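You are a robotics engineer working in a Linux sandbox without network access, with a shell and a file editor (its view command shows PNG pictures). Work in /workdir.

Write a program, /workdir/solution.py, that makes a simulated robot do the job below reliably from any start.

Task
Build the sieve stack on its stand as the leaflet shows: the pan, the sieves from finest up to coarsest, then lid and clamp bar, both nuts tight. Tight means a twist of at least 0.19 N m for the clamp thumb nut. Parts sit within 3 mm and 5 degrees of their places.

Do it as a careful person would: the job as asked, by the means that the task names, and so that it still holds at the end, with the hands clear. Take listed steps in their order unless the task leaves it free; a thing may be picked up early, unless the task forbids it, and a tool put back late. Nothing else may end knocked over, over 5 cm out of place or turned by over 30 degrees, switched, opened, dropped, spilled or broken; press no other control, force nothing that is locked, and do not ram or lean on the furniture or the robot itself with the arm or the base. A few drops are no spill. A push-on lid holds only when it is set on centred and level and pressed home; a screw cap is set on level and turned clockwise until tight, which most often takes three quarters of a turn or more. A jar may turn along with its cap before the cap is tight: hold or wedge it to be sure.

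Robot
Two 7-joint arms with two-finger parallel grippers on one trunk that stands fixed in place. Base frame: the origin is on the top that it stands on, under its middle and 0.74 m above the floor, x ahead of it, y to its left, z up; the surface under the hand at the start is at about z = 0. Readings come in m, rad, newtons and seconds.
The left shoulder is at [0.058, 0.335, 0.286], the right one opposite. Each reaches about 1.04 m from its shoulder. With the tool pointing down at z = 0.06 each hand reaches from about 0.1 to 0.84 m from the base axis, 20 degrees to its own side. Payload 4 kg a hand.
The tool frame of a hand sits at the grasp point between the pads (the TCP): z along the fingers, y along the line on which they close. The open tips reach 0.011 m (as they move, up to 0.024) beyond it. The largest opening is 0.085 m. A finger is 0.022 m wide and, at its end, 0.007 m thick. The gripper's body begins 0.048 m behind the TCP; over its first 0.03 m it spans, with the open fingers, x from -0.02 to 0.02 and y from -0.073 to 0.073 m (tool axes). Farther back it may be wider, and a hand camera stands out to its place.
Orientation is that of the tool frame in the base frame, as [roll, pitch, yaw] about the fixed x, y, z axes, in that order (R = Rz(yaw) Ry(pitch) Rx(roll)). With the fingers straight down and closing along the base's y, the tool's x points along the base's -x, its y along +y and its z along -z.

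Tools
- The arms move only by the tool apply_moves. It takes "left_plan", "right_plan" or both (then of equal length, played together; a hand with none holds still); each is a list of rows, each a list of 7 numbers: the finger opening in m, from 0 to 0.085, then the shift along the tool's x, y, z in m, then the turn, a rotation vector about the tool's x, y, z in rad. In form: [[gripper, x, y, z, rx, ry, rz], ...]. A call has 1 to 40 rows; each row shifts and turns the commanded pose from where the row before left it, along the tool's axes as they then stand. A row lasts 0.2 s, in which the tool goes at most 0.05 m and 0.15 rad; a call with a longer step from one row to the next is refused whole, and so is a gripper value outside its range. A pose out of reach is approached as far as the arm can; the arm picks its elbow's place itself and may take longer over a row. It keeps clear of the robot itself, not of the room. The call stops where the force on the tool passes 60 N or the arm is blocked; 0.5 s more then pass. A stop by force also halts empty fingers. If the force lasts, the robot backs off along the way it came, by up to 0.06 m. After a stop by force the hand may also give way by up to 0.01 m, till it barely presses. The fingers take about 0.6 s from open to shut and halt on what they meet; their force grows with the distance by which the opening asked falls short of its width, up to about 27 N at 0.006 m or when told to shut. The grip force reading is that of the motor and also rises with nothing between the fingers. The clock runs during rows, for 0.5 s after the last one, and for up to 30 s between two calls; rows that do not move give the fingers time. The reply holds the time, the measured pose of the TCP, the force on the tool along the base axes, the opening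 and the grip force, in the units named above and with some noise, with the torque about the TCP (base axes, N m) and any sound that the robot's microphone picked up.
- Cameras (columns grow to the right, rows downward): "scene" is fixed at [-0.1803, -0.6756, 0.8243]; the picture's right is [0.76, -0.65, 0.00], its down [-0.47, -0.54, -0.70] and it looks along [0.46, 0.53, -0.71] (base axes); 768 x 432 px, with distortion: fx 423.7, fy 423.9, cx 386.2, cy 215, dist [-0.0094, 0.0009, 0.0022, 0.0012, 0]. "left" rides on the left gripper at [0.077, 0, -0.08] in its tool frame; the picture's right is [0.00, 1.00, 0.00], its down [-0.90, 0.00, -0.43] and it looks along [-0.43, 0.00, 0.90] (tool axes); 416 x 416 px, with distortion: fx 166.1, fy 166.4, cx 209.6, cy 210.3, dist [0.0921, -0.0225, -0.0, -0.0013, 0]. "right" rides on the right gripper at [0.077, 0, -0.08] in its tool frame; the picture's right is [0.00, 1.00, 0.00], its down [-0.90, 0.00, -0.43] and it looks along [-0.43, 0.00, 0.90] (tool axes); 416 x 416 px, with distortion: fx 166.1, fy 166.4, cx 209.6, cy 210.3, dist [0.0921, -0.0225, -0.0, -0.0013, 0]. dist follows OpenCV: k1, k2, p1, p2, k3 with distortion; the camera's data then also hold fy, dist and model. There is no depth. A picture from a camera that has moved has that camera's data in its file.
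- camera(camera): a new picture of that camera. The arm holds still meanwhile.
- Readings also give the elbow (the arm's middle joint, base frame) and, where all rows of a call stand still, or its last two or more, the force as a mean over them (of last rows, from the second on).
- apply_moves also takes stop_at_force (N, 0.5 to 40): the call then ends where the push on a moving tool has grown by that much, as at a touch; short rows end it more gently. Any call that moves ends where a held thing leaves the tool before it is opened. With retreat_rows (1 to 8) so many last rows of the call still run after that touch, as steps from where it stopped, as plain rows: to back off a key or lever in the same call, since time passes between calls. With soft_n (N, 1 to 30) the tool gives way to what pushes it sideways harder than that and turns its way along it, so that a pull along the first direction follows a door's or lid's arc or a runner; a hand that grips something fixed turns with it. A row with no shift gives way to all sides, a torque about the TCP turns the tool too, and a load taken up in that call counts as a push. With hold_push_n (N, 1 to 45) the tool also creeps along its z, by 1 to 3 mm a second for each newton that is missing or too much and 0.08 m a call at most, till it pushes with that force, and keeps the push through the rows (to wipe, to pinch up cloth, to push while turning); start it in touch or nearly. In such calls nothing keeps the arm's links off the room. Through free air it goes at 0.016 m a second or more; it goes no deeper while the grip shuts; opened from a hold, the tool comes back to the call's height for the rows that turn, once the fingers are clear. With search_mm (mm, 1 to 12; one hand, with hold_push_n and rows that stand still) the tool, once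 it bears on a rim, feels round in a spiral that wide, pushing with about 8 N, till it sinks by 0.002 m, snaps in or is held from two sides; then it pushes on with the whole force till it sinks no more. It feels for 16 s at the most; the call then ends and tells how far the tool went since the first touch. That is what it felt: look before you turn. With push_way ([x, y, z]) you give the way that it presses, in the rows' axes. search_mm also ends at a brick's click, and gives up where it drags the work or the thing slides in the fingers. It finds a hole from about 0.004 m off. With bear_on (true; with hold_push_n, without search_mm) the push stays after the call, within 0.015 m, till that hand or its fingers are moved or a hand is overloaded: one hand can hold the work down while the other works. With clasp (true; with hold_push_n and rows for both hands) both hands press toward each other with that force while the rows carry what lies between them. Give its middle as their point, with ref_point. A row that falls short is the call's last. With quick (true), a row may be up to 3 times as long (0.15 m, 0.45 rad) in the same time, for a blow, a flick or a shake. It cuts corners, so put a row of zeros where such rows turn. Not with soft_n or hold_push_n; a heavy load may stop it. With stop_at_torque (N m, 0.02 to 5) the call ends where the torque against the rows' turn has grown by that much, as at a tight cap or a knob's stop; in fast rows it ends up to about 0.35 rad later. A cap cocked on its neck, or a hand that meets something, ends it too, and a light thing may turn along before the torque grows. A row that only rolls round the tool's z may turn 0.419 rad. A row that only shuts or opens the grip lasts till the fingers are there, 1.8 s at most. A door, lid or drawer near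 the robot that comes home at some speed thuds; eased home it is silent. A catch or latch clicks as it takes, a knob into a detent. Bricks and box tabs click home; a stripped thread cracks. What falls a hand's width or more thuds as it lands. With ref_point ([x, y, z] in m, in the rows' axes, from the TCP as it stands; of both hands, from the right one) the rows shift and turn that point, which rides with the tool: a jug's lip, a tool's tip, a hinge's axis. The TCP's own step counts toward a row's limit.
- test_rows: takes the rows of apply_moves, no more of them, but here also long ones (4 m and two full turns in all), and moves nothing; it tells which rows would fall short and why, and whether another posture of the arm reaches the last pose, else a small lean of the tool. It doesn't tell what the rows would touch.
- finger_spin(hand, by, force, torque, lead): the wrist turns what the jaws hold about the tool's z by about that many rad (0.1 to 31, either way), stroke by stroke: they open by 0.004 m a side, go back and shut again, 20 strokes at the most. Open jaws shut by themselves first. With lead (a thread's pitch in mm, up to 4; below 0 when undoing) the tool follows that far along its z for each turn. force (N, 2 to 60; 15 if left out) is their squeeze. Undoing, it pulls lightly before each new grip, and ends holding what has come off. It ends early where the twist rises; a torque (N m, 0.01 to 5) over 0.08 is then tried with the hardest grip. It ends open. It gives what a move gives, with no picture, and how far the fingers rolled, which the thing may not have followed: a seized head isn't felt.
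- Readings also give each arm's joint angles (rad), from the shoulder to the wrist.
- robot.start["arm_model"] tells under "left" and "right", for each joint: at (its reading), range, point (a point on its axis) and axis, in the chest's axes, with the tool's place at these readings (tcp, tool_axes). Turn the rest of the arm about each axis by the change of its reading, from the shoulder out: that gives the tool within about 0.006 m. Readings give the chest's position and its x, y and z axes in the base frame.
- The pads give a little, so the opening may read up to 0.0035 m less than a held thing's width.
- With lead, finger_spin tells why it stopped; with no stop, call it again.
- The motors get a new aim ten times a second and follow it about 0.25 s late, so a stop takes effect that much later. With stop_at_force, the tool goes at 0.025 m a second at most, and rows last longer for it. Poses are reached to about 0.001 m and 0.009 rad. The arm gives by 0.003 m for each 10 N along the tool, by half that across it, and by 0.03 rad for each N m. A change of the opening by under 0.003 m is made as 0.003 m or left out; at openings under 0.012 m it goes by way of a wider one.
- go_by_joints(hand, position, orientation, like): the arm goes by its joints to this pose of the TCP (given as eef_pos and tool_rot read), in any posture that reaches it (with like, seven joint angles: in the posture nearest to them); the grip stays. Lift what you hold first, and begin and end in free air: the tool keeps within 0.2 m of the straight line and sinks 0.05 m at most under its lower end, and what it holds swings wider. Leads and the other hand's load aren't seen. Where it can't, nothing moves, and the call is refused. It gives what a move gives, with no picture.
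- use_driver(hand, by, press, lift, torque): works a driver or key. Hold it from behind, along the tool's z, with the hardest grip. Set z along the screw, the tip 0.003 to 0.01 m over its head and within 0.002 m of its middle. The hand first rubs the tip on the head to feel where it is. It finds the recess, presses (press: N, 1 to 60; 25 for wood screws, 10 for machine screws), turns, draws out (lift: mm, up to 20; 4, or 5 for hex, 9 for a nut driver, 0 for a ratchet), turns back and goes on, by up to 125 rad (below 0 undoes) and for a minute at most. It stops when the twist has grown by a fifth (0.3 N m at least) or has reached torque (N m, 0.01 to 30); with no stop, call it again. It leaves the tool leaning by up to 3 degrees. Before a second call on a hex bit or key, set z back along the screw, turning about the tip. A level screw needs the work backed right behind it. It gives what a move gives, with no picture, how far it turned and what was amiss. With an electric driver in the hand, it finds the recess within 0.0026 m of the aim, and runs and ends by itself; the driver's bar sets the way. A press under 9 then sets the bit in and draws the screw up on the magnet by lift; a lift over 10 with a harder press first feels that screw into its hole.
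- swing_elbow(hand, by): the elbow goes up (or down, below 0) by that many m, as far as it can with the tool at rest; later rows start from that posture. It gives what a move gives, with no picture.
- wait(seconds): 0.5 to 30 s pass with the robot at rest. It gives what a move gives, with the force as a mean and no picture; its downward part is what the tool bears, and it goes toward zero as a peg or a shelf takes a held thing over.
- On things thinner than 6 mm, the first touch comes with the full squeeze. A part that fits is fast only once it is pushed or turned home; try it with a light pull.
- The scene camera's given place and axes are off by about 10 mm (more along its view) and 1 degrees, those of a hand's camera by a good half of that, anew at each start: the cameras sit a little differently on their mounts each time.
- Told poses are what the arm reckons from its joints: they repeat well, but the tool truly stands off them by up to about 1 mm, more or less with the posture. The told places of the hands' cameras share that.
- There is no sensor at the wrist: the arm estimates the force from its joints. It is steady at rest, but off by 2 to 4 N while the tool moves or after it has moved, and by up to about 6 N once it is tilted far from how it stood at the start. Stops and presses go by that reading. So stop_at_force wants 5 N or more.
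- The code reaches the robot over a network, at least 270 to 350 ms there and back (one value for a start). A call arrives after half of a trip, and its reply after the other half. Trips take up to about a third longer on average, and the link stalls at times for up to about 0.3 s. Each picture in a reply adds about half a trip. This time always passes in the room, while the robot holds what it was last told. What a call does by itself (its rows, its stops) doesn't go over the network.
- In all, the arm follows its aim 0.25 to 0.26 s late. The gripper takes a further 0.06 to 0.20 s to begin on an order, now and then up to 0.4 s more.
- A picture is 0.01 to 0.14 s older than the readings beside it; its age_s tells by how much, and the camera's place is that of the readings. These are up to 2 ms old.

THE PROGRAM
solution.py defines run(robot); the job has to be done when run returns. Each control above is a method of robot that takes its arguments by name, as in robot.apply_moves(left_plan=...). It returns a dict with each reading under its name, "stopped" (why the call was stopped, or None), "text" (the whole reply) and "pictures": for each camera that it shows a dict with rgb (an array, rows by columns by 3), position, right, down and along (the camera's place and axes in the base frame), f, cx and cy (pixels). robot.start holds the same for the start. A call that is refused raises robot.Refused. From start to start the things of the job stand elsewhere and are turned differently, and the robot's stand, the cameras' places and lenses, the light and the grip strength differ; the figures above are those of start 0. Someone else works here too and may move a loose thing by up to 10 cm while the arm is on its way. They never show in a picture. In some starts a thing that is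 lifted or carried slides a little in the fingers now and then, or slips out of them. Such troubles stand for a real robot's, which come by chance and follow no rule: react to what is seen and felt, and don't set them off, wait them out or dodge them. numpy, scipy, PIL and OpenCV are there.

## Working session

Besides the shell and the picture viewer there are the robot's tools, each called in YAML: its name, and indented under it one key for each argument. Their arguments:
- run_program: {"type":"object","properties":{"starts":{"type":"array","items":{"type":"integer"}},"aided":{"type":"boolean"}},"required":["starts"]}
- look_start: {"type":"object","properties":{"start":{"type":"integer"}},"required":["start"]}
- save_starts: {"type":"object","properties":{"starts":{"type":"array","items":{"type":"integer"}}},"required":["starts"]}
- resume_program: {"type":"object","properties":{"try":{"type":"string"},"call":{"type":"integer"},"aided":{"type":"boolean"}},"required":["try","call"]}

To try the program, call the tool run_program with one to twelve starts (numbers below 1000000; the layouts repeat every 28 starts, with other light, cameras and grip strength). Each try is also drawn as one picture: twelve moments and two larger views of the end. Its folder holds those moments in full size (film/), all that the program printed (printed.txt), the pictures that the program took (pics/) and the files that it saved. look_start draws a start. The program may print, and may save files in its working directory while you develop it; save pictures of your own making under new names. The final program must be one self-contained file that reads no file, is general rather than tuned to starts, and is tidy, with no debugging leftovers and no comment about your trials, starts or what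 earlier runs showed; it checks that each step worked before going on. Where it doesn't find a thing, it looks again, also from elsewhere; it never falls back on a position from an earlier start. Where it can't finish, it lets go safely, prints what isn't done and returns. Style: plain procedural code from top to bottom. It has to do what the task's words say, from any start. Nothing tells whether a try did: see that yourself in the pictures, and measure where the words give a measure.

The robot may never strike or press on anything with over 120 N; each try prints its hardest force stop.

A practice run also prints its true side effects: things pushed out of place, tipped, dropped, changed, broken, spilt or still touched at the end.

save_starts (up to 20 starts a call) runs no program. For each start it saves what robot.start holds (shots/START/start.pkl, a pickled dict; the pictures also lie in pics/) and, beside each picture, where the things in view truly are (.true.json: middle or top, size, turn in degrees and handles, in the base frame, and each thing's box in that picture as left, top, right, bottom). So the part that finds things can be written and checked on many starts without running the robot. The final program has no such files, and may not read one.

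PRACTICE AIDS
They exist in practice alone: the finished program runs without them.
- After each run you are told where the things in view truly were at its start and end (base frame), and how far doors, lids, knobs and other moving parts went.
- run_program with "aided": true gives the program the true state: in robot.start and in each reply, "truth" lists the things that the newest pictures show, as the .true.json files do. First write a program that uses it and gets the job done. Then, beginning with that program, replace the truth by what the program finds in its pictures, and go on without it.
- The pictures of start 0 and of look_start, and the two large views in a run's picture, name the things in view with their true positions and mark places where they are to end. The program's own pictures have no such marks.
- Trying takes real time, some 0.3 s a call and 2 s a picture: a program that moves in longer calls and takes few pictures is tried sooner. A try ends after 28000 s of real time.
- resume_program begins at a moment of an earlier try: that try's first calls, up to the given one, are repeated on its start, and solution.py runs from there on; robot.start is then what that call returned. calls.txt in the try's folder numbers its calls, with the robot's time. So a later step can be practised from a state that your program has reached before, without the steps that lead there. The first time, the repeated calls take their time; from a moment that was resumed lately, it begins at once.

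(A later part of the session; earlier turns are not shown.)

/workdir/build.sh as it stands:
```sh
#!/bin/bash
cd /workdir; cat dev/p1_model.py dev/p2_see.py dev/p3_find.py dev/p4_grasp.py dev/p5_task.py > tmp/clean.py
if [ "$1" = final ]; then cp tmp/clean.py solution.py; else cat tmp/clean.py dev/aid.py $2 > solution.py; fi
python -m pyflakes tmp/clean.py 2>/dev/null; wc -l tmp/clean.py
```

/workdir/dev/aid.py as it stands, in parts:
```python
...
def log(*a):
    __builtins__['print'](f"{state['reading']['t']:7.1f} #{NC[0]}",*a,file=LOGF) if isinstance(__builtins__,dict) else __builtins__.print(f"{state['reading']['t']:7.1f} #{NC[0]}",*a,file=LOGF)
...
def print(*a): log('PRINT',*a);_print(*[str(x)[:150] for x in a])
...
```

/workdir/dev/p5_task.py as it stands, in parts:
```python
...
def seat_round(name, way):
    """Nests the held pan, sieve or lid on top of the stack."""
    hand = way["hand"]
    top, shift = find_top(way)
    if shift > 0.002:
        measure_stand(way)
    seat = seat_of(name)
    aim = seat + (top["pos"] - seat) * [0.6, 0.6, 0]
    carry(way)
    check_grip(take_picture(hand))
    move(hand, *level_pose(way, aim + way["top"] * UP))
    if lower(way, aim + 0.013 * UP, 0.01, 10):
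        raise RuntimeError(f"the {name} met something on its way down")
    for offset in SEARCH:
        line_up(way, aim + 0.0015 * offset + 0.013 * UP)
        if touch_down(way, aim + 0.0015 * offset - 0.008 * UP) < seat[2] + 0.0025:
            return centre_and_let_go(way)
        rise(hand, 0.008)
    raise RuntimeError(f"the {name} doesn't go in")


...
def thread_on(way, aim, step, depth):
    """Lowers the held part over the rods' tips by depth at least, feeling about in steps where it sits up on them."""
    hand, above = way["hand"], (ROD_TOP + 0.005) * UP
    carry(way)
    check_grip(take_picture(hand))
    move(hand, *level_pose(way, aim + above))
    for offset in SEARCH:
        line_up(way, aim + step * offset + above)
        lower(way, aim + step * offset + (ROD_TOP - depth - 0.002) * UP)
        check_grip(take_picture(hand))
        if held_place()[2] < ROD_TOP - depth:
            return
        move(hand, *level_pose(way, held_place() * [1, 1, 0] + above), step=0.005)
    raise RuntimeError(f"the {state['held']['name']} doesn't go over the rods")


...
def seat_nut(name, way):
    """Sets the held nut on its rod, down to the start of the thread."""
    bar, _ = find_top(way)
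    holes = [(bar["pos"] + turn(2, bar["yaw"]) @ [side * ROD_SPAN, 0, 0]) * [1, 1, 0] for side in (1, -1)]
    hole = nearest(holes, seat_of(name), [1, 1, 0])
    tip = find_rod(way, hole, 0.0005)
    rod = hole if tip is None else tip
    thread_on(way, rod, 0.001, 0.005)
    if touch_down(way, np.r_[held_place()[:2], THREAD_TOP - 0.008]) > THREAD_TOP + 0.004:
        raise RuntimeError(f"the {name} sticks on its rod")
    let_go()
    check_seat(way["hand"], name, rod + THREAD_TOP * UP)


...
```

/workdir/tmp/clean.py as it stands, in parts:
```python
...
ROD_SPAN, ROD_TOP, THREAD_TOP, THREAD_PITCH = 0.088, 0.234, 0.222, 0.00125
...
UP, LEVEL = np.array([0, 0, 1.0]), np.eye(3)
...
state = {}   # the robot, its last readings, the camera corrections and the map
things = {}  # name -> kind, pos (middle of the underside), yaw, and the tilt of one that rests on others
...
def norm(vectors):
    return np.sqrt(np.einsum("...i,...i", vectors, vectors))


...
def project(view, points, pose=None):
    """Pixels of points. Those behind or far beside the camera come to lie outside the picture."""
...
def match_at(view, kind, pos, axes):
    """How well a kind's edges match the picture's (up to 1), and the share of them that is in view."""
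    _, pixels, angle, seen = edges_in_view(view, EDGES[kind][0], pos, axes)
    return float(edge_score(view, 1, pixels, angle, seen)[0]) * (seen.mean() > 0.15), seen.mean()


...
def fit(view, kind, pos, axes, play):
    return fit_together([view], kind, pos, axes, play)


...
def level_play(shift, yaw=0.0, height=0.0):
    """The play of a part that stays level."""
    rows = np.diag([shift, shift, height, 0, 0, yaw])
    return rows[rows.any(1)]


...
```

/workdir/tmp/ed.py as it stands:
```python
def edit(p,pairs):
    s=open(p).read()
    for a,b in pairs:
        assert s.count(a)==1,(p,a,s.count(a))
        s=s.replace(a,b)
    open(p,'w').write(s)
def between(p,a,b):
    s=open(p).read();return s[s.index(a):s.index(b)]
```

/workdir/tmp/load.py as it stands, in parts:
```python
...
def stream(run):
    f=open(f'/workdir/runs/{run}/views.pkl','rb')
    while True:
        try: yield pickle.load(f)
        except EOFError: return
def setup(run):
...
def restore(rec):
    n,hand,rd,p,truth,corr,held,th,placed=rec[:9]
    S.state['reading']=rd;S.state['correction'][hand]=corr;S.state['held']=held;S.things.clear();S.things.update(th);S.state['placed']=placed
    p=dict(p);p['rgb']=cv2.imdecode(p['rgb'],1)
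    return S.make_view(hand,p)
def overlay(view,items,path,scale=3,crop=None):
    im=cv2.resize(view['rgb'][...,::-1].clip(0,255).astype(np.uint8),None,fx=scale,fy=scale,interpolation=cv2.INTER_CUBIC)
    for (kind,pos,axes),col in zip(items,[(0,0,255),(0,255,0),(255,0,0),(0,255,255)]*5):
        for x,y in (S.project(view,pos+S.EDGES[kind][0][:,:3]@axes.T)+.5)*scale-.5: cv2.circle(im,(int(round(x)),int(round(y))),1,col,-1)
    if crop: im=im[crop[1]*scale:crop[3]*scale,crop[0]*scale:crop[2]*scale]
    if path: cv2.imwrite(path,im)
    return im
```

```bash
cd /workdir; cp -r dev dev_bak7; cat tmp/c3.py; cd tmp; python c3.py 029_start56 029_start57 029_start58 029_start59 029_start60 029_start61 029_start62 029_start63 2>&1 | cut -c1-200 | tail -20
```

```text
from load import *
import glob,os
for run in sys.argv[1:]:
    last={}
    for rec in stream(run):
        T=rec[4] or [];st=[t for t in T if t['name'].endswith('stand')]
        if st: stand=np.array(st[0]['centre'][:2])
        if len(rec[8])<11: continue
        for t in T:
            if t['name'].split()[-1] in('sieve','pan','lid','bar'): last[t['name'][-3:]+str(round(t['centre'][2]/.02-.35))]=(t['centre'][2],np.array(t['centre'][:2])-stand)
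    v=sorted(last.values(),key=lambda x:x[0]);print(run[4:],' '.join(f"{1000*d[0]:+.0f}{1000*d[1]:+.0f}" for z,d in v),'max %.1f'%max(1000*S.norm(d) for z,d in v))
start56 +1+0 +1+0 +1-1 +0+0 +1-1 +1-1 +1-1 +1-1 +1+0 +0+0 +1+0 max 1.4
start57 +0+0 +0+0 +0+0 +0-1 +0+0 -1+0 +0+1 -1+0 -1+0 -1+1 -1+0 max 1.4
start58 +0+0 +0-1 -1-1 -1+0 -1-1 -1-1 +0-1 -1+0 -1+0 +0+0 +0+0 max 1.4
start59 +1+0 +1+1 +1+1 +1+1 +0+0 +0+0 +0+0 +0+1 +1+0 +0+1 +0+0 max 1.4
start60 +0+1 +0+0 +0+0 +0+1 +0+0 +0+1 -1+0 -1+1 +0+0 +0+0 +0+1 max 1.4
start61 +1+0 +1+1 +2+1 +1+1 +1+1 +1+1 +1+0 +1+1 +0+1 +0+0 +1+0 max 2.2
start62 +0+0 +1+0 +1+0 +1+0 +2+0 +1+1 +1+1 +0+1 +0+1 +0+0 +0+0 max 2.0
start63 -2+1 -1+1 -1+1 -1+1 -1+1 -1+1 +0+1 -1+1 +0+1 +0+1 -1+1 max 2.2
```

```bash
cd /workdir && for s in 58 63; do echo == $s; grep -n -B14 -A12 "sticks on" runs/029_start$s/log.txt | cut -c1-190 | head -34; done
```

```text
== 58
311-  949.0 #599 pick_up second nut left hold 0 lean 0.0 w 0.0258 off [-0.0005 -0.      0.0279] q [ 1.2   0.45 -0.    2.09 -0.    0.61  0.11] cpu 0.2
312-  953.0 #602    fit find_top bar d [ 0.3 -0.1  0. ] r [0.    0.    0.002] m 0.70 seen 0.77 err [-1.1 -0.4  1. ] tilt 0
313-  955.3 #604    fit find_rod rod d [-0.5 -0.3  0. ] r [0. 0. 0.] m 0.49 seen 1.00 err [-2.3 -0.6  0. ] tilt 0
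314-  957.7 #606    grip m 0.82 err [-0.8  0.6 -0.4] tilt 0
315-  959.4 #608    grip m 0.82 err [-1.3  0.5 -0.2] tilt 0
316-  960.9 #610    grip m 0.81 err [-0.4  0.6 -0.5] tilt 0
317-  962.4 #612    grip m 0.81 err [-0.8  0.5 -0.8] tilt 1
318-  964.0 #614    grip m 0.81 err [-1.2  0.5 -0.5] tilt 0
319-  964.0 #614 line_up [-0.07  0.46  0.49] [ 0.0006 -0.0033 -0.0009] F [ 0.2 -0.3 -2. ] cpu 0.3
320-  966.7 #615 lower False at [ 0.4127 -0.0915  0.2281] - aim [0.8 0.5 1.1] F [0.4 3.8 1. ] cpu 0.0
321-  966.7 #616    grip m 0.80 err [-0.4  0.6  0.3] tilt 0
322-  968.9 #617    touch
323-  968.9 #617 lower True at [ 0.4126 -0.0915  0.2277] - aim [ 0.  -0.1 13.7] F [ 0.5  1.4 -3.9] cpu 0.0
324-  968.9 #618    grip m 0.80 err [-0.5  0.6 -0.4] tilt 0
325:  968.9 #618 install RAISED the second nut sticks on its rod
326:  968.9 #618 PRINT the second nut sticks on its rod; trying again
327-  975.3 #622    grip m 0.70 err [-1.3  0.2 -0.9] tilt 0
328-  978.3 #623 lower False at [ 0.3399 -0.1591  0.0301] - aim [-0.1  0.9  0.1] F [ 1.1  0.3 -1.8] cpu 0.0
329-  981.7 #624    touch
330-  981.7 #624 lower True at [ 0.3402 -0.1608 -0.0001] - aim [ 0.2 -0.8  7.9] F [ 1.   1.5 -0.6] cpu 0.0
331-  984.5 #626 put_back  cpu 0.4
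332-  995.4 #632 find_again second nut [ 0.34   -0.1625  0.    ] cpu 0.2
333- 1034.5 #648 how_it_lies second nut (0.0, np.float64(0.08963782454833144)) true [([0.341, -0.161, 0.008], 0), ([0.397, 0.084, 0.23], 0)] cpu 0.6
334- 1034.5 #648 set_upright  cpu 0.6
335- 1052.9 #655    fit track nut d [0.1 0.1 0. ] r [0. 0. 0.] m 0.94 seen 1.00 err [-0.4  0.3  0. ] tilt 0
336- 1056.0 #657    fit track nut d [-0.1 -0.3  0. ] r [0. 0. 0.] m 0.85 seen 1.00 err [-0.5 -0.   0. ] tilt 0
337- 1061.3 #661    fit take_hold nut d [-0.  0.  0.] r [0. 0. 0.] m 0.78 seen 0.71 err [-0.1 -0.   0. ] tilt 0
338- 1061.3 #661    grip m 0.78 err [-0.1 -0.   0. ] tilt 0
== 63
321-  975.7 #584    fit find_top bar d [0.4 0.1 0. ] r [ 0.     0.    -0.004] m 0.83 seen 0.95 err [0.5 0.6 1. ] tilt 0
322-  978.6 #586    fit find_rod rod d [0.7 0.5 0. ] r [0. 0. 0.] m 0.42 seen 1.00 err [1.4 1.1 0. ] tilt 0
323-  981.2 #588    grip m 0.88 err [ 0.3 -1.  -0.1] tilt 0
324-  982.8 #590    grip m 0.87 err [-0.1 -0.3  0.1] tilt 0
325-  984.4 #592    grip m 0.88 err [ 0.1 -0.4 -0.1] tilt 0
326-  986.0 #594    grip m 0.87 err [ 0.2 -0.7  0.1] tilt 0
327-  987.8 #596    grip m 0.87 err [ 0.5 -0.3 -0.4] tilt 0
328-  987.8 #596 line_up [-0.86  0.04 -0.37] [ 0.005  -0.0037 -0.0017] F [-0.1 -0.9 -1. ] cpu 0.3
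329-  990.7 #597    touch
330-  990.7 #597 lower True at [0.4486 0.0818 0.2287] - aim [-0.8 -0.9  1.7] F [-1.5 -1.6  1. ] cpu 0.0
331-  990.7 #598    grip m 0.86 err [-0.2  0.1 -0. ] tilt 0
332-  992.9 #599    touch
333-  992.9 #599 lower True at [0.4486 0.0818 0.2283] - aim [-0.1 -0.3 14.3] F [-1.1 -1.7  1.9] cpu 0.0
334-  992.9 #600    grip m 0.88 err [-0.2 -0.1  0.5] tilt 1
335:  992.9 #600 install RAISED the first nut sticks on its rod
336:  992.9 #600 PRINT the first nut sticks on its rod; trying again
337-  998.7 #604    grip m 0.86 err [ 0.  -0.5  0.2] tilt 0
338- 1002.1 #605 lower False at [0.5393 0.0798 0.0298] - aim [-0.7 -0.2 -0.2] F [-0.3 -0.7  1. ] cpu 0.0
339- 1005.5 #606    touch
340- 1005.5 #606 lower True at [0.5404 0.0805 0.0003] - aim [0.4 0.5 8.3] F [-2.6 -1.2  1.2] cpu 0.0
341- 1009.1 #608 put_back  cpu 0.2
342- 1016.4 #612 find_again first nut [0.54   0.0825 0.    ] cpu 0.2
343- 1039.7 #625 how_it_lies first nut (0.0, np.float64(0.12629393921468535)) true [([0.304, -0.292, 0.008], 0), ([0.54, 0.081, 0.008], 0)] cpu 0.5
344- 1039.7 #625 set_upright  cpu 0.5
345- 1048.7 #630    fit track nut d [ 0.2 -0.8  0. ] r [0. 0. 0.] m 0.97 seen 1.00 err [0.5 0.3 0. ] tilt 0
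346- 1051.9 #632    fit track nut d [-0.4 -0.1  0. ] r [0. 0. 0.] m 0.97 seen 1.00 err [0.1 0.2 0. ] tilt 0
347- 1057.5 #636    fit take_hold nut d [-0.2 -0.2  0. ] r [0. 0. 0.] m 0.81 seen 0.73 err [ 0.2 -0.4  0. ] tilt 0
348- 1057.5 #636    grip m 0.81 err [ 0.2 -0.4  0. ] tilt 0
```

```bash
cd /workdir && grep -c "sticks on its rod" runs/0{16,17,18,27,29}_*/log.txt | grep -v ":0"; grep -n -E "pick_up pan|measure_stand|check_seat|install DONE (pan|purple)|find_top" runs/029_start63/log.txt | cut -c1-170 | head -24; grep -h "lower .* at" runs/0{27,29}_*/log.txt | awk '{for(i=1;i<=NF;i++) if($i ~ /^0\.2[23][0-9]*\]?$/) print $4,$i}' | sed 's/\]//' | awk '{printf "%s %.3f\n",$1,$2}' | sort | uniq -c
```

```text
runs/018_start31/log.txt:2
runs/018_start34/log.txt:2
runs/029_start58/log.txt:2
runs/029_start63/log.txt:2
5:  214.2 #83    fit find_top stand d [0.9 0.3 0. ] r [ 0.     0.    -0.011] m 0.73 seen 1.00 err [0.6 1.2 0. ] tilt 0
8:  219.3 #87 measure_stand right [0.3606 0.0771 0.    ] 0.0617 cpu 0.3
13:  240.8 #100 pick_up pan right hold 1 lean 0.2 w 0.0041 off [-0.0038 -0.0519  0.0347] q [ 0.25  1.26 -0.    0.33  0.1   1.38 -0.52] cpu 0.3
14:  248.0 #104    fit find_top stand d [0.8 0.3 0. ] r [ 0.     0.    -0.006] m 0.71 seen 1.00 err [ 0.4  1.4 -0. ] tilt 0
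28:  275.6 #122    fit check_seat ring d [ 0.1 -0.1  1.5] r [ 0.005 -0.007 -0.011] m 0.88 seen 0.74 err [0.4 1.2 1. ] tilt 0
29:  278.9 #123 install DONE pan cpu 2.0
30:  282.2 #125    fit find_top ring d [-1.8  2.3  0. ] r [0. 0. 0.] m 0.85 seen 1.00 err [-1.3  3.6 -0.5] tilt 0
33:  287.1 #129 measure_stand right [0.3605 0.0774 0.    ] 0.0637 cpu 0.2
39:  322.0 #146    fit find_top ring d [ 2.2 -2.6  0. ] r [0. 0. 0.] m 0.82 seen 1.00 err [ 0.9  1.  -0.5] tilt 0
40:  323.7 #148    fit find_top ring d [-2.   3.1  0. ] r [0. 0. 0.] m 0.88 seen 1.00 err [-1.1  4.  -0.5] tilt 0
43:  328.5 #152 measure_stand right [0.3606 0.0769 0.    ] 0.0625 cpu 0.2
93:  395.2 #212    fit check_seat ring d [-0.3  1.   1.4] r [-0.001  0.001  0.001] m 0.86 seen 0.74 err [0.4 0.9 0.9] tilt 0
94:  398.3 #213 install DONE purple cpu 4.1
95:  400.7 #215    fit find_top ring d [0.8 0.2 0. ] r [0. 0. 0.] m 0.81 seen 1.00 err [ 1.2  1.  -0.5] tilt 0
98:  405.6 #219 measure_stand right [0.3607 0.0776 0.    ] 0.0632 cpu 0.2
104:  441.5 #237    fit find_top ring d [ 0.2 -0.4  0. ] r [0. 0. 0.] m 0.85 seen 1.00 err [ 1.4  0.7 -0.5] tilt 0
118:  467.9 #255    fit check_seat ring d [-1.   0.4  1.3] r [ 0.006  0.006 -0.006] m 0.90 seen 0.74 err [-0.2  0.9  0.8] tilt 0
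120:  482.1 #261    fit find_top ring d [-1.1  0.1  0. ] r [0. 0. 0.] m 0.97 seen 1.00 err [-1.4  1.1 -0.5] tilt 0
123:  487.3 #265 measure_stand left [0.3599 0.0777 0.    ] 0.0635 cpu 0.3
129:  509.1 #277    fit find_top ring d [-0.2  0.4  0. ] r [0. 0. 0.] m 0.97 seen 1.00 err [-1.6  1.5 -0.5] tilt 0
142:  532.1 #293    fit check_seat ring d [-0.7  0.5  0.7] r [-0.004  0.    -0.018] m 0.89 seen 0.73 err [-0.8  1.2  0.2] tilt 0
144:  537.3 #296    fit find_top ring d [-0.8  0.1  0. ] r [0. 0. 0.] m 0.94 seen 1.00 err [-1.5  1.2 -0.5] tilt 0
147:  542.3 #300 measure_stand left [0.3601 0.0774 0.    ] 0.0650 cpu 0.2
153:  570.0 #315    fit find_top ring d [0.1 0.3 0. ] r [0. 0. 0.] m 0.93 seen 1.00 err [-1.4  1.5 -0.5] tilt 0
      7 False 0.220
      7 False 0.221
      1 False 0.226
     27 False 0.227
      5 False 0.228
      1 False 0.235
      1 False 0.239
      1 True 0.221
     29 True 0.222
      1 True 0.223
      1 True 0.224
      2 True 0.228
      1 True 0.229
      7 True 0.233
     32 True 0.234
      1 True 0.235
```

```bash
cd /workdir && sed -n 14,94p runs/029_start63/log.txt | grep -v "grip m" | cut -c1-170; cd tmp; cat > g1.py <<'E'
from load import *
run=sys.argv[1];setup(run);W=[int(a) for a in sys.argv[2:]];ims=[]
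for rec in stream(run):
    if rec[0] in W:
        v=restore(rec);top=S.things[S.state['placed'][-1]]
        t=min([t for t in rec[4] if t['name'].split()[-1] in('pan','sieve')],key=lambda t:S.norm(np.array(t['centre'])-top['pos']-[0,0,.0135]))
        tp=np.r_[t['centre'][:2],top['pos'][2]]
        o=S.fit(v,'ring',top['pos'],S.LEVEL,S.level_play(.002));print(rec[0],top['pos'],tp,o[0],o[2],S.match_at(v,'ring',tp,S.LEVEL))
        c=S.project(v,(tp+[0,0,.027])[None])[0].astype(int)
        ims.append(overlay(v,[('ring',o[0],o[1])],None,8,(c[0]-45,c[1]-45,c[0]+45,c[1]+45)))
cv2.imwrite('o.png',np.hstack(ims))
E
python g1.py 029_start63 125 146 | tail
```

```text
  248.0 #104    fit find_top stand d [0.8 0.3 0. ] r [ 0.     0.    -0.006] m 0.71 seen 1.00 err [ 0.4  1.4 -0. ] tilt 0
  262.3 #108 lower False at [0.3618 0.0768 0.0263] - aim [ 0.4 -0.6 -0.7] F [-1.9 -1.  -1.5] cpu 0.0
  262.3 #109 SLID pan [ 0.5 -0.1 -0.3] [0.007 0.012 0.001] m 0.85 0.95 err [0.1 1.3 0.8] tilt 1
  264.0 #111 line_up [0.25 0.42 0.2 ] [ 0.0012  0.0038 -0.0029] F [-1.2 -0.2 -1.6] cpu 0.2
  267.0 #112    touch
  267.0 #112 lower True at [0.3618 0.0766 0.015 ] - aim [ 0.4 -0.8  9. ] F [-3.1  0.1  0.8] cpu 0.0
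  269.3 #116 SLID pan [ 0.3 -0.1 -0.4] [0.004 0.007 0.001] m 0.82 0.92 err [-0.4  0.9  0.9] tilt 0
  273.4 #120 line_up [ 0.04 -0.46 -0.06] [ 0.0022  0.0024 -0.0052] F [-2.   0.7  0.5] cpu 0.4
  275.6 #122    fit check_seat ring d [ 0.1 -0.1  1.5] r [ 0.005 -0.007 -0.011] m 0.88 seen 0.74 err [0.4 1.2 1. ] tilt 0
  278.9 #123 install DONE pan cpu 2.0
  282.2 #125    fit find_top ring d [-1.8  2.3  0. ] r [0. 0. 0.] m 0.85 seen 1.00 err [-1.3  3.6 -0.5] tilt 0
  284.5 #127    fit find_rod rod d [-1.   0.7  0. ] r [0. 0. 0.] m 0.94 seen 1.00 err [-0.6  0.9  0. ] tilt 0
  287.1 #129    fit find_rod rod d [-0.7 -0.6  0. ] r [0. 0. 0.] m 0.89 seen 1.00 err [-0.4  2.   0. ] tilt 0
  287.1 #129 measure_stand right [0.3605 0.0774 0.    ] 0.0637 cpu 0.2
  298.9 #134    fit track ring d [0.6 0.1 0. ] r [0. 0. 0.] m 0.87 seen 0.89 err [ 0.3  1.3 -0.5] tilt 0
  302.2 #136    fit track ring d [-0.3 -0.4  0. ] r [0. 0. 0.] m 0.85 seen 0.78 err [ 0.1  0.9 -0.5] tilt 0
  307.4 #140    fit take_hold ring d [ 0.1 -0.3  0. ] r [0. 0. 0.] m 0.83 seen 0.58 err [ 0.7 -0.2 -0.5] tilt 0
  309.4 #141 pick_up purple right hold 1 lean 0.0 w 0.0051 off [-0.0006 -0.0515  0.0357] q [ 0.9   0.35 -0.    2.22  0.    0.57  0.93] cpu 0.3
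  322.0 #146    fit find_top ring d [ 2.2 -2.6  0. ] r [0. 0. 0.] m 0.82 seen 1.00 err [ 0.9  1.  -0.5] tilt 0
  323.7 #148    fit find_top ring d [-2.   3.1  0. ] r [0. 0. 0.] m 0.88 seen 1.00 err [-1.1  4.  -0.5] tilt 0
  325.9 #150    fit find_rod rod d [ 0.8 -3.3  0. ] r [0. 0. 0.] m 0.98 seen 1.00 err [-0.3  0.2  0. ] tilt 0
  328.5 #152    fit find_rod rod d [ 0.7 -3.1  0. ] r [0. 0. 0.] m 0.98 seen 1.00 err [-0.4  1.5  0. ] tilt 0
  328.5 #152 measure_stand right [0.3606 0.0769 0.    ] 0.0625 cpu 0.2
  342.6 #156 lower False at [0.3594 0.0778 0.0481] - aim [-0.8 -0.9  1.1] F [ 0.2  0.3 -0.1] cpu 0.0
  344.3 #159 SLID purple [ 0.9  0.1 -1. ] [-0.004  0.008  0.   ] m 0.79 0.88 err [0.6 1.2 1. ] tilt 1
  345.9 #161 line_up [-0.04  0.36 -0.09] [ 0.0028 -0.0038  0.0009] F [-0.7 -0.5 -0.7] cpu 0.2
  348.6 #162    touch
  348.6 #162 lower True at [0.3601 0.0791 0.0402] - aim [-0.1  0.3 14.2] F [-0.7 -0.1  1.4] cpu 0.0
  348.6 #163 SLID purple [-0.2 -0.1 -1.3] [ 0.005 -0.016 -0.   ] m 0.71 0.86 err [0.4 0.4 1.6] tilt 2
  353.6 #169 line_up [-0.44  0.21  0.15] [0.0046 0.001  0.0027] F [-2.1  0.5  0. ] cpu 0.2
  356.4 #170    touch
  356.4 #170 lower True at [0.3605 0.0793 0.0407] - aim [ 0.4  0.5 14.7] F [-0.4 -0.9 -0.3] cpu 0.0
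  361.3 #177 SLID purple [-0.3  0.1  0.4] [-0.007 -0.022 -0.   ] m 0.80 0.89 err [0.3 0.6 1.8] tilt 1
  362.9 #179 line_up [-0.68 -0.27  0.11] [0.0014 0.0004 0.0023] F [-1.3  0.2 -0.6] cpu 0.3
  365.8 #180    touch
  365.8 #180 lower True at [0.3617 0.0783 0.0373] - aim [-0.  -0.5 11.3] F [-2.3 -0.8 -0.3] cpu 0.0
  370.7 #187 line_up [ 0.12 -0.44  0.25] [-0.0028  0.0004  0.0031] F [-2.   0.7 -2.6] cpu 0.3
  373.4 #188    touch
  373.4 #188 lower True at [0.3608 0.0792 0.0401] - aim [-0.1 -0.9 14.1] F [-1.5 -0.8  0.1] cpu 0.0
  376.9 #193 line_up [ 0.14 -0.02 -0.22] [0.     0.0001 0.0016] F [ 0.1  1.8 -1.2] cpu 0.2
  379.6 #194    touch
  379.6 #194 lower True at [0.3598 0.0794 0.0399] - aim [ 0.4 -0.7 13.9] F [ 0.7 -1.2  1.9] cpu 0.0
  379.6 #195 SLID purple [-0.2 -0.1 -1.1] [ 0.008 -0.016  0.   ] m 0.76 0.88 err [0.1 0.7 1.9] tilt 2
  381.3 #197 SLID purple [-0.   0.1  0.8] [-0.007  0.006 -0.   ] m 0.79 0.89 err [0.9 0.7 0.8] tilt 1
  386.3 #203 line_up [-0.48 -0.35 -0.09] [ 0.0054  0.002  -0.0019] F [ 0.2 -1.4 -0.7] cpu 0.3
  389.4 #204    touch
  389.4 #204 lower True at [0.3593 0.078  0.0365] - aim [ 0.6 -0.7 10.5] F [-0.6  0.2  2. ] cpu 0.0
  393.4 #210 line_up [-0.1   0.45 -0.39] [-0.0014 -0.      0.0046] F [-1.8  0.1 -0.8] cpu 0.3
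  395.2 #212    fit check_seat ring d [-0.3  1.   1.4] r [-0.001  0.001  0.001] m 0.86 seen 0.74 err [0.4 0.9 0.9] tilt 0
  398.3 #213 install DONE purple cpu 4.1
125 [0.3615 0.0773 0.014 ] [0.361 0.076 0.014] [0.3619 0.077  0.014 ] 0.7816988229751587 (np.float64(0.7132126092910767), np.float64(1.0))
146 [0.3597 0.0796 0.014 ] [0.361 0.076 0.014] [0.3605 0.0803 0.014 ] 0.8519926071166992 (np.float64(0.6868333220481873), np.float64(1.0))
```

View /workdir/tmp/o.png

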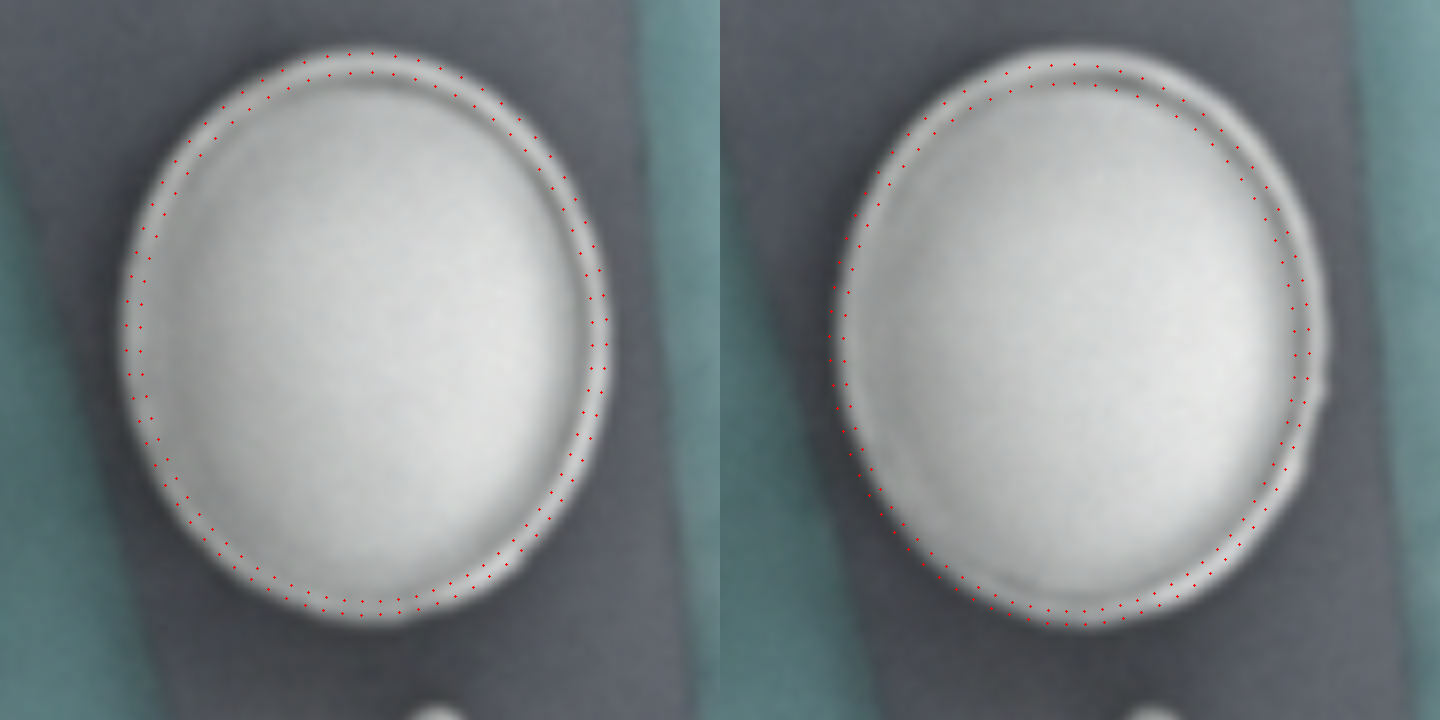

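```bash
cd /workdir && cat > tmp/g2.py <<'E'
import re,glob,numpy as np,collections,sys
E=collections.defaultdict(list);touch=collections.Counter()
for f in sorted(sum((glob.glob(f'/workdir/runs/{p}_*/log.txt') for p in sys.argv[1:]),[])):
    n=0;cur=None
    for l in open(f):
        m=re.search(r'#(\d+)\s+fit (\w+) (\w+) d \[(.*?)\] r .* m ([\d.]+) seen [\d.]+ err \[(.*?)\]',l)
        if m:
            e=np.array(m[6].split(),float);E[m[2],m[3]].append((np.hypot(*e[:2]),f.split('/')[-2],m[1],float(m[5]),cur))
        m=re.search(r'pick_up (\w+)',l)
        if m: n=0
        if 'lower True' in l: n+=1
        m=re.search(r'install DONE (\w+)',l)
        if m:
            cur=m[1];touch[('ring' if cur not in('lid','bar','first','second') else cur),n]+=1
            if n>2: print(f.split('/')[-2],cur,n,end='; ')
print();print(sorted(touch.items()))
for k,v in E.items():
    a=np.array([x[0] for x in v]);print(k,len(a),np.percentile(a,[50,90,99]).round(1),[(round(x[0],1),x[1][4:],x[2],x[3],x[4]) for x in v if x[0]>2.7][:7])
E
python tmp/g2.py 017 018 027 029 | sed 's/np.float64//g' | cut -c1-420
```

```text
017_start10 first 7; 017_start13 first 6; 017_start13 second 5; 018_start32 second 6; 018_start36 first 7; 018_start42 first 5; 018_start45 second 3; 027_start49 first 5; 027_start49 second 12; 027_start50 first 5; 027_start51 first 5; 027_start51 second 3; 029_start56 second 3; 029_start63 purple 6; 029_start63 first 7; 
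[(('bar', 1), 30), (('bar', 2), 2), (('first', 1), 23), (('first', 2), 1), (('first', 5), 4), (('first', 6), 1), (('first', 7), 3), (('lid', 1), 32), (('ring', 1), 287), (('ring', 6), 1), (('second', 1), 20), (('second', 2), 5), (('second', 3), 3), (('second', 5), 1), (('second', 6), 1), (('second', 12), 1)]
('find_top', 'stand') 67 [1.1 1.8 2.1] []
('find_rod', 'rod') 856 [0.9 1.7 2.4] [((2.8), 'start57', '359', 0.74, 'green'), ((4.0), 'start58', '571', 0.44, 'bar')]
('track', 'ring') 609 [ 0.8  1.4 99.1] [((102.3), 'start11', '268', 0.03, 'blue'), ((100.1), 'start11', '268', 0.04, 'blue'), ((102.4), 'start16', '366', 0.05, 'green'), ((91.9), 'start16', '366', 0.08, 'green'), ((100.5), 'start25', '108', 0.09, None), ((99.7), 'start25', '108', 0.09, None), ((103.4), 'start27', '158', 0.1, 'purple')]
('take_hold', 'ring') 297 [0.7 1.3 1.8] [((4.2), 'start31', '262', 0.41, 'yellow')]
('check_seat', 'ring') 288 [0.7 1.3 2. ] []
('find_top', 'ring') 596 [0.9 1.7 2.8] [((3.0), 'start10', '180', 0.86, 'purple'), ((3.6), 'start10', '182', 0.87, 'purple'), ((3.1), 'start40', '143', 0.86, 'pan'), ((3.5), 'start40', '145', 0.85, 'pan'), ((2.8), 'start60', '184', 0.92, 'purple'), ((3.8), 'start63', '125', 0.85, 'pan'), ((4.1), 'start63', '148', 0.88, 'pan')]
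('track', 'lid') 108 [0.7 1.4 1.8] []
('take_hold', 'lid') 54 [0.6 1.4 1.9] []
('check_seat', 'lid') 53 [0.8 1.3 1.6] []
('lies_on_stack', 'lid') 3 [0.5 0.7 0.7] []
('track', 'bar') 89 [ 0.8  1.5 73.3] [((72.5), 'start42', '552', 0.18, 'lid'), ((79.3), 'start42', '552', 0.17, 'lid')]
('take_hold', 'bar') 43 [0.8 1.2 1.3] []
('find_top', 'lid') 53 [0.8 1.5 1.7] []
('check_seat', 'bar') 32 [0.7 1.3 1.4] []
('track', 'nut') 143 [0.8 1.5 5. ] [((5.3), 'start31', '909', 0.77, 'first'), ((6.3), 'start31', '911', 0.59, 'first'), ((4.6), 'start31', '926', 0.83, 'first')]
('take_hold', 'nut') 74 [0.7 1.3 2.5] [((4.2), 'start31', '930', 0.66, 'first')]
('find_top', 'bar') 72 [0.8 1.3 1.6] []
('check_seat', 'nut') 63 [0.8 1.3 2. ] []
('over_nut', 'nut') 367 [0.9 1.5 1.8] []
('turn_nut', 'nut') 367 [0.9 1.5 2. ] []
('lies_on_stack', 'ring') 1 [2.5 2.5 2.5] []
```

```bash
cd /workdir && PYTHONPATH=tmp python - <<'E'
from ed import *
edit('dev/p5_task.py',[
("""    aim = seat + (top["pos"] - seat) * [0.6, 0.6, 0]
""","""    off_axis = (top["pos"] - seat) * [1, 1, 0]
    aim = seat + off_axis * min(0.6, 0.001 / (norm(off_axis) + 1e-6))
"""),
("(ROD_TOP - depth - 0.002) * UP","(ROD_TOP - depth - 0.003) * UP"),
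("thread_on(way, rod, 0.001, 0.005)","thread_on(way, rod, 0.001, 0.008)"),
])
E
./build.sh dev; diff -r dev dev_bak7; grep -n -A75 "pick_up second nut" runs/027_start49/log.txt | grep -E "find_|lower|line_up" | cut -c1-150 | head -30
```

```text
1836 tmp/clean.py
diff -r dev/p5_task.py dev_bak7/p5_task.py
504,505c504
<     off_axis = (top["pos"] - seat) * [1, 1, 0]
<     aim = seat + off_axis * min(0.6, 0.001 / (norm(off_axis) + 1e-6))
---
>     aim = seat + (top["pos"] - seat) * [0.6, 0.6, 0]
542c541
<         lower(way, aim + step * offset + (ROD_TOP - depth - 0.003) * UP)
---
>         lower(way, aim + step * offset + (ROD_TOP - depth - 0.002) * UP)
568c567
<     thread_on(way, rod, 0.001, 0.008)
---
>     thread_on(way, rod, 0.001, 0.005)
315-  928.4 #574    fit find_top bar d [0.1 0.2 0. ] r [ 0.     0.    -0.001] m 0.75 seen 0.97 err [0.8 1.2 1. ] tilt 0
316-  930.5 #576    fit find_rod rod d [-0.5  0.7  0. ] r [0. 0. 0.] m 0.39 seen 1.00 err [1.3 0.3 0. ] tilt 0
322-  938.9 #586 line_up [ 0.21  0.39 -0.43] [-0.0045  0.0028  0.0074] F [-0.3 -1.6 -0.2] cpu 0.3
324-  941.5 #587 lower True at [0.3964 0.014  0.2342] - aim [0.9 0.2 7.2] F [ 0.4 -0.6  0.3] cpu 0.0
329-  946.3 #594 line_up [0.02 0.   0.17] [ 0.0008 -0.0046 -0.0018] F [ 0.  -1.2 -1. ] cpu 0.2
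331-  949.0 #595 lower True at [0.3968 0.014  0.234 ] - aim [1.3 0.1 7. ] F [-0.6 -1.6  0.6] cpu 0.0
336-  953.8 #602 line_up [-0.19 -0.39  0.56] [0.0009 0.0019 0.0033] F [-0.4 -0.6 -1.7] cpu 0.2
338-  956.5 #603 lower True at [0.3963 0.014  0.2339] - aim [-0.2  0.2  6.9] F [-0.2 -0.7  0.1] cpu 0.0
344-  962.8 #612 line_up [0.13 0.72 0.34] [0.0015 0.0027 0.0032] F [-0.1 -0.9  0.3] cpu 0.3
346-  965.4 #613 lower True at [0.3963 0.0146 0.234 ] - aim [ 0.3 -0.1  7. ] F [ 0.3 -0.5  0.5] cpu 0.0
350-  968.6 #618 line_up [ 0.32 -0.08  0.3 ] [-0.0039 -0.0021  0.0036] F [ 0.6 -1.4 -1.4] cpu 0.1
352-  971.3 #619 lower True at [0.3959 0.0147 0.2339] - aim [0.9 0.  6.9] F [ 0.5 -0.1 -0.9] cpu 0.0
356-  974.3 #624 line_up [0.01 0.25 0.52] [-0.0036  0.003   0.0033] F [-0.4 -0.8 -2.2] cpu 0.1
358-  976.9 #625 lower True at [0.3946 0.0138 0.2329] - aim [ 0.1 -0.   5.9] F [ 0.6 -1.3 -0.6] cpu 0.0
362-  980.1 #630 line_up [ 0.09 -0.39  0.5 ] [ 0.0021 -0.0035  0.0036] F [ 1.6 -2.  -0.4] cpu 0.1
364-  982.7 #631 lower True at [0.3962 0.013  0.2338] - aim [1.2 0.1 6.8] F [ 0.3 -1.   0.9] cpu 0.0
369-  987.3 #638 line_up [ 0.29 -0.03 -0.19] [ 0.0059 -0.0011  0.0027] F [-0.1 -1.1 -0.5] cpu 0.2
371-  989.8 #639 lower True at [0.3964 0.0132 0.2338] - aim [0.5 0.2 6.8] F [-0.4 -0.7  1.3] cpu 0.0
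377-  996.3 #648 line_up [-0.38  0.62  0.65] [ 0.0054 -0.0016  0.0032] F [ 0.4 -1.9 -1.2] cpu 0.3
379-  998.9 #649 lower True at [0.3972 0.0139 0.234 ] - aim [-0.   0.1  7. ] F [-0.4 -1.6  0.3] cpu 0.0
384- 1003.7 #656 line_up [ 0.13  0.17 -0.32] [ 0.0054 -0.0012  0.003 ] F [-0.4 -0.7 -1.1] cpu 0.2
386- 1006.1 #657 lower True at [0.397  0.0154 0.2337] - aim [0.2 0.3 6.7] F [-0.2 -0.6 -0.1] cpu 0.0
```

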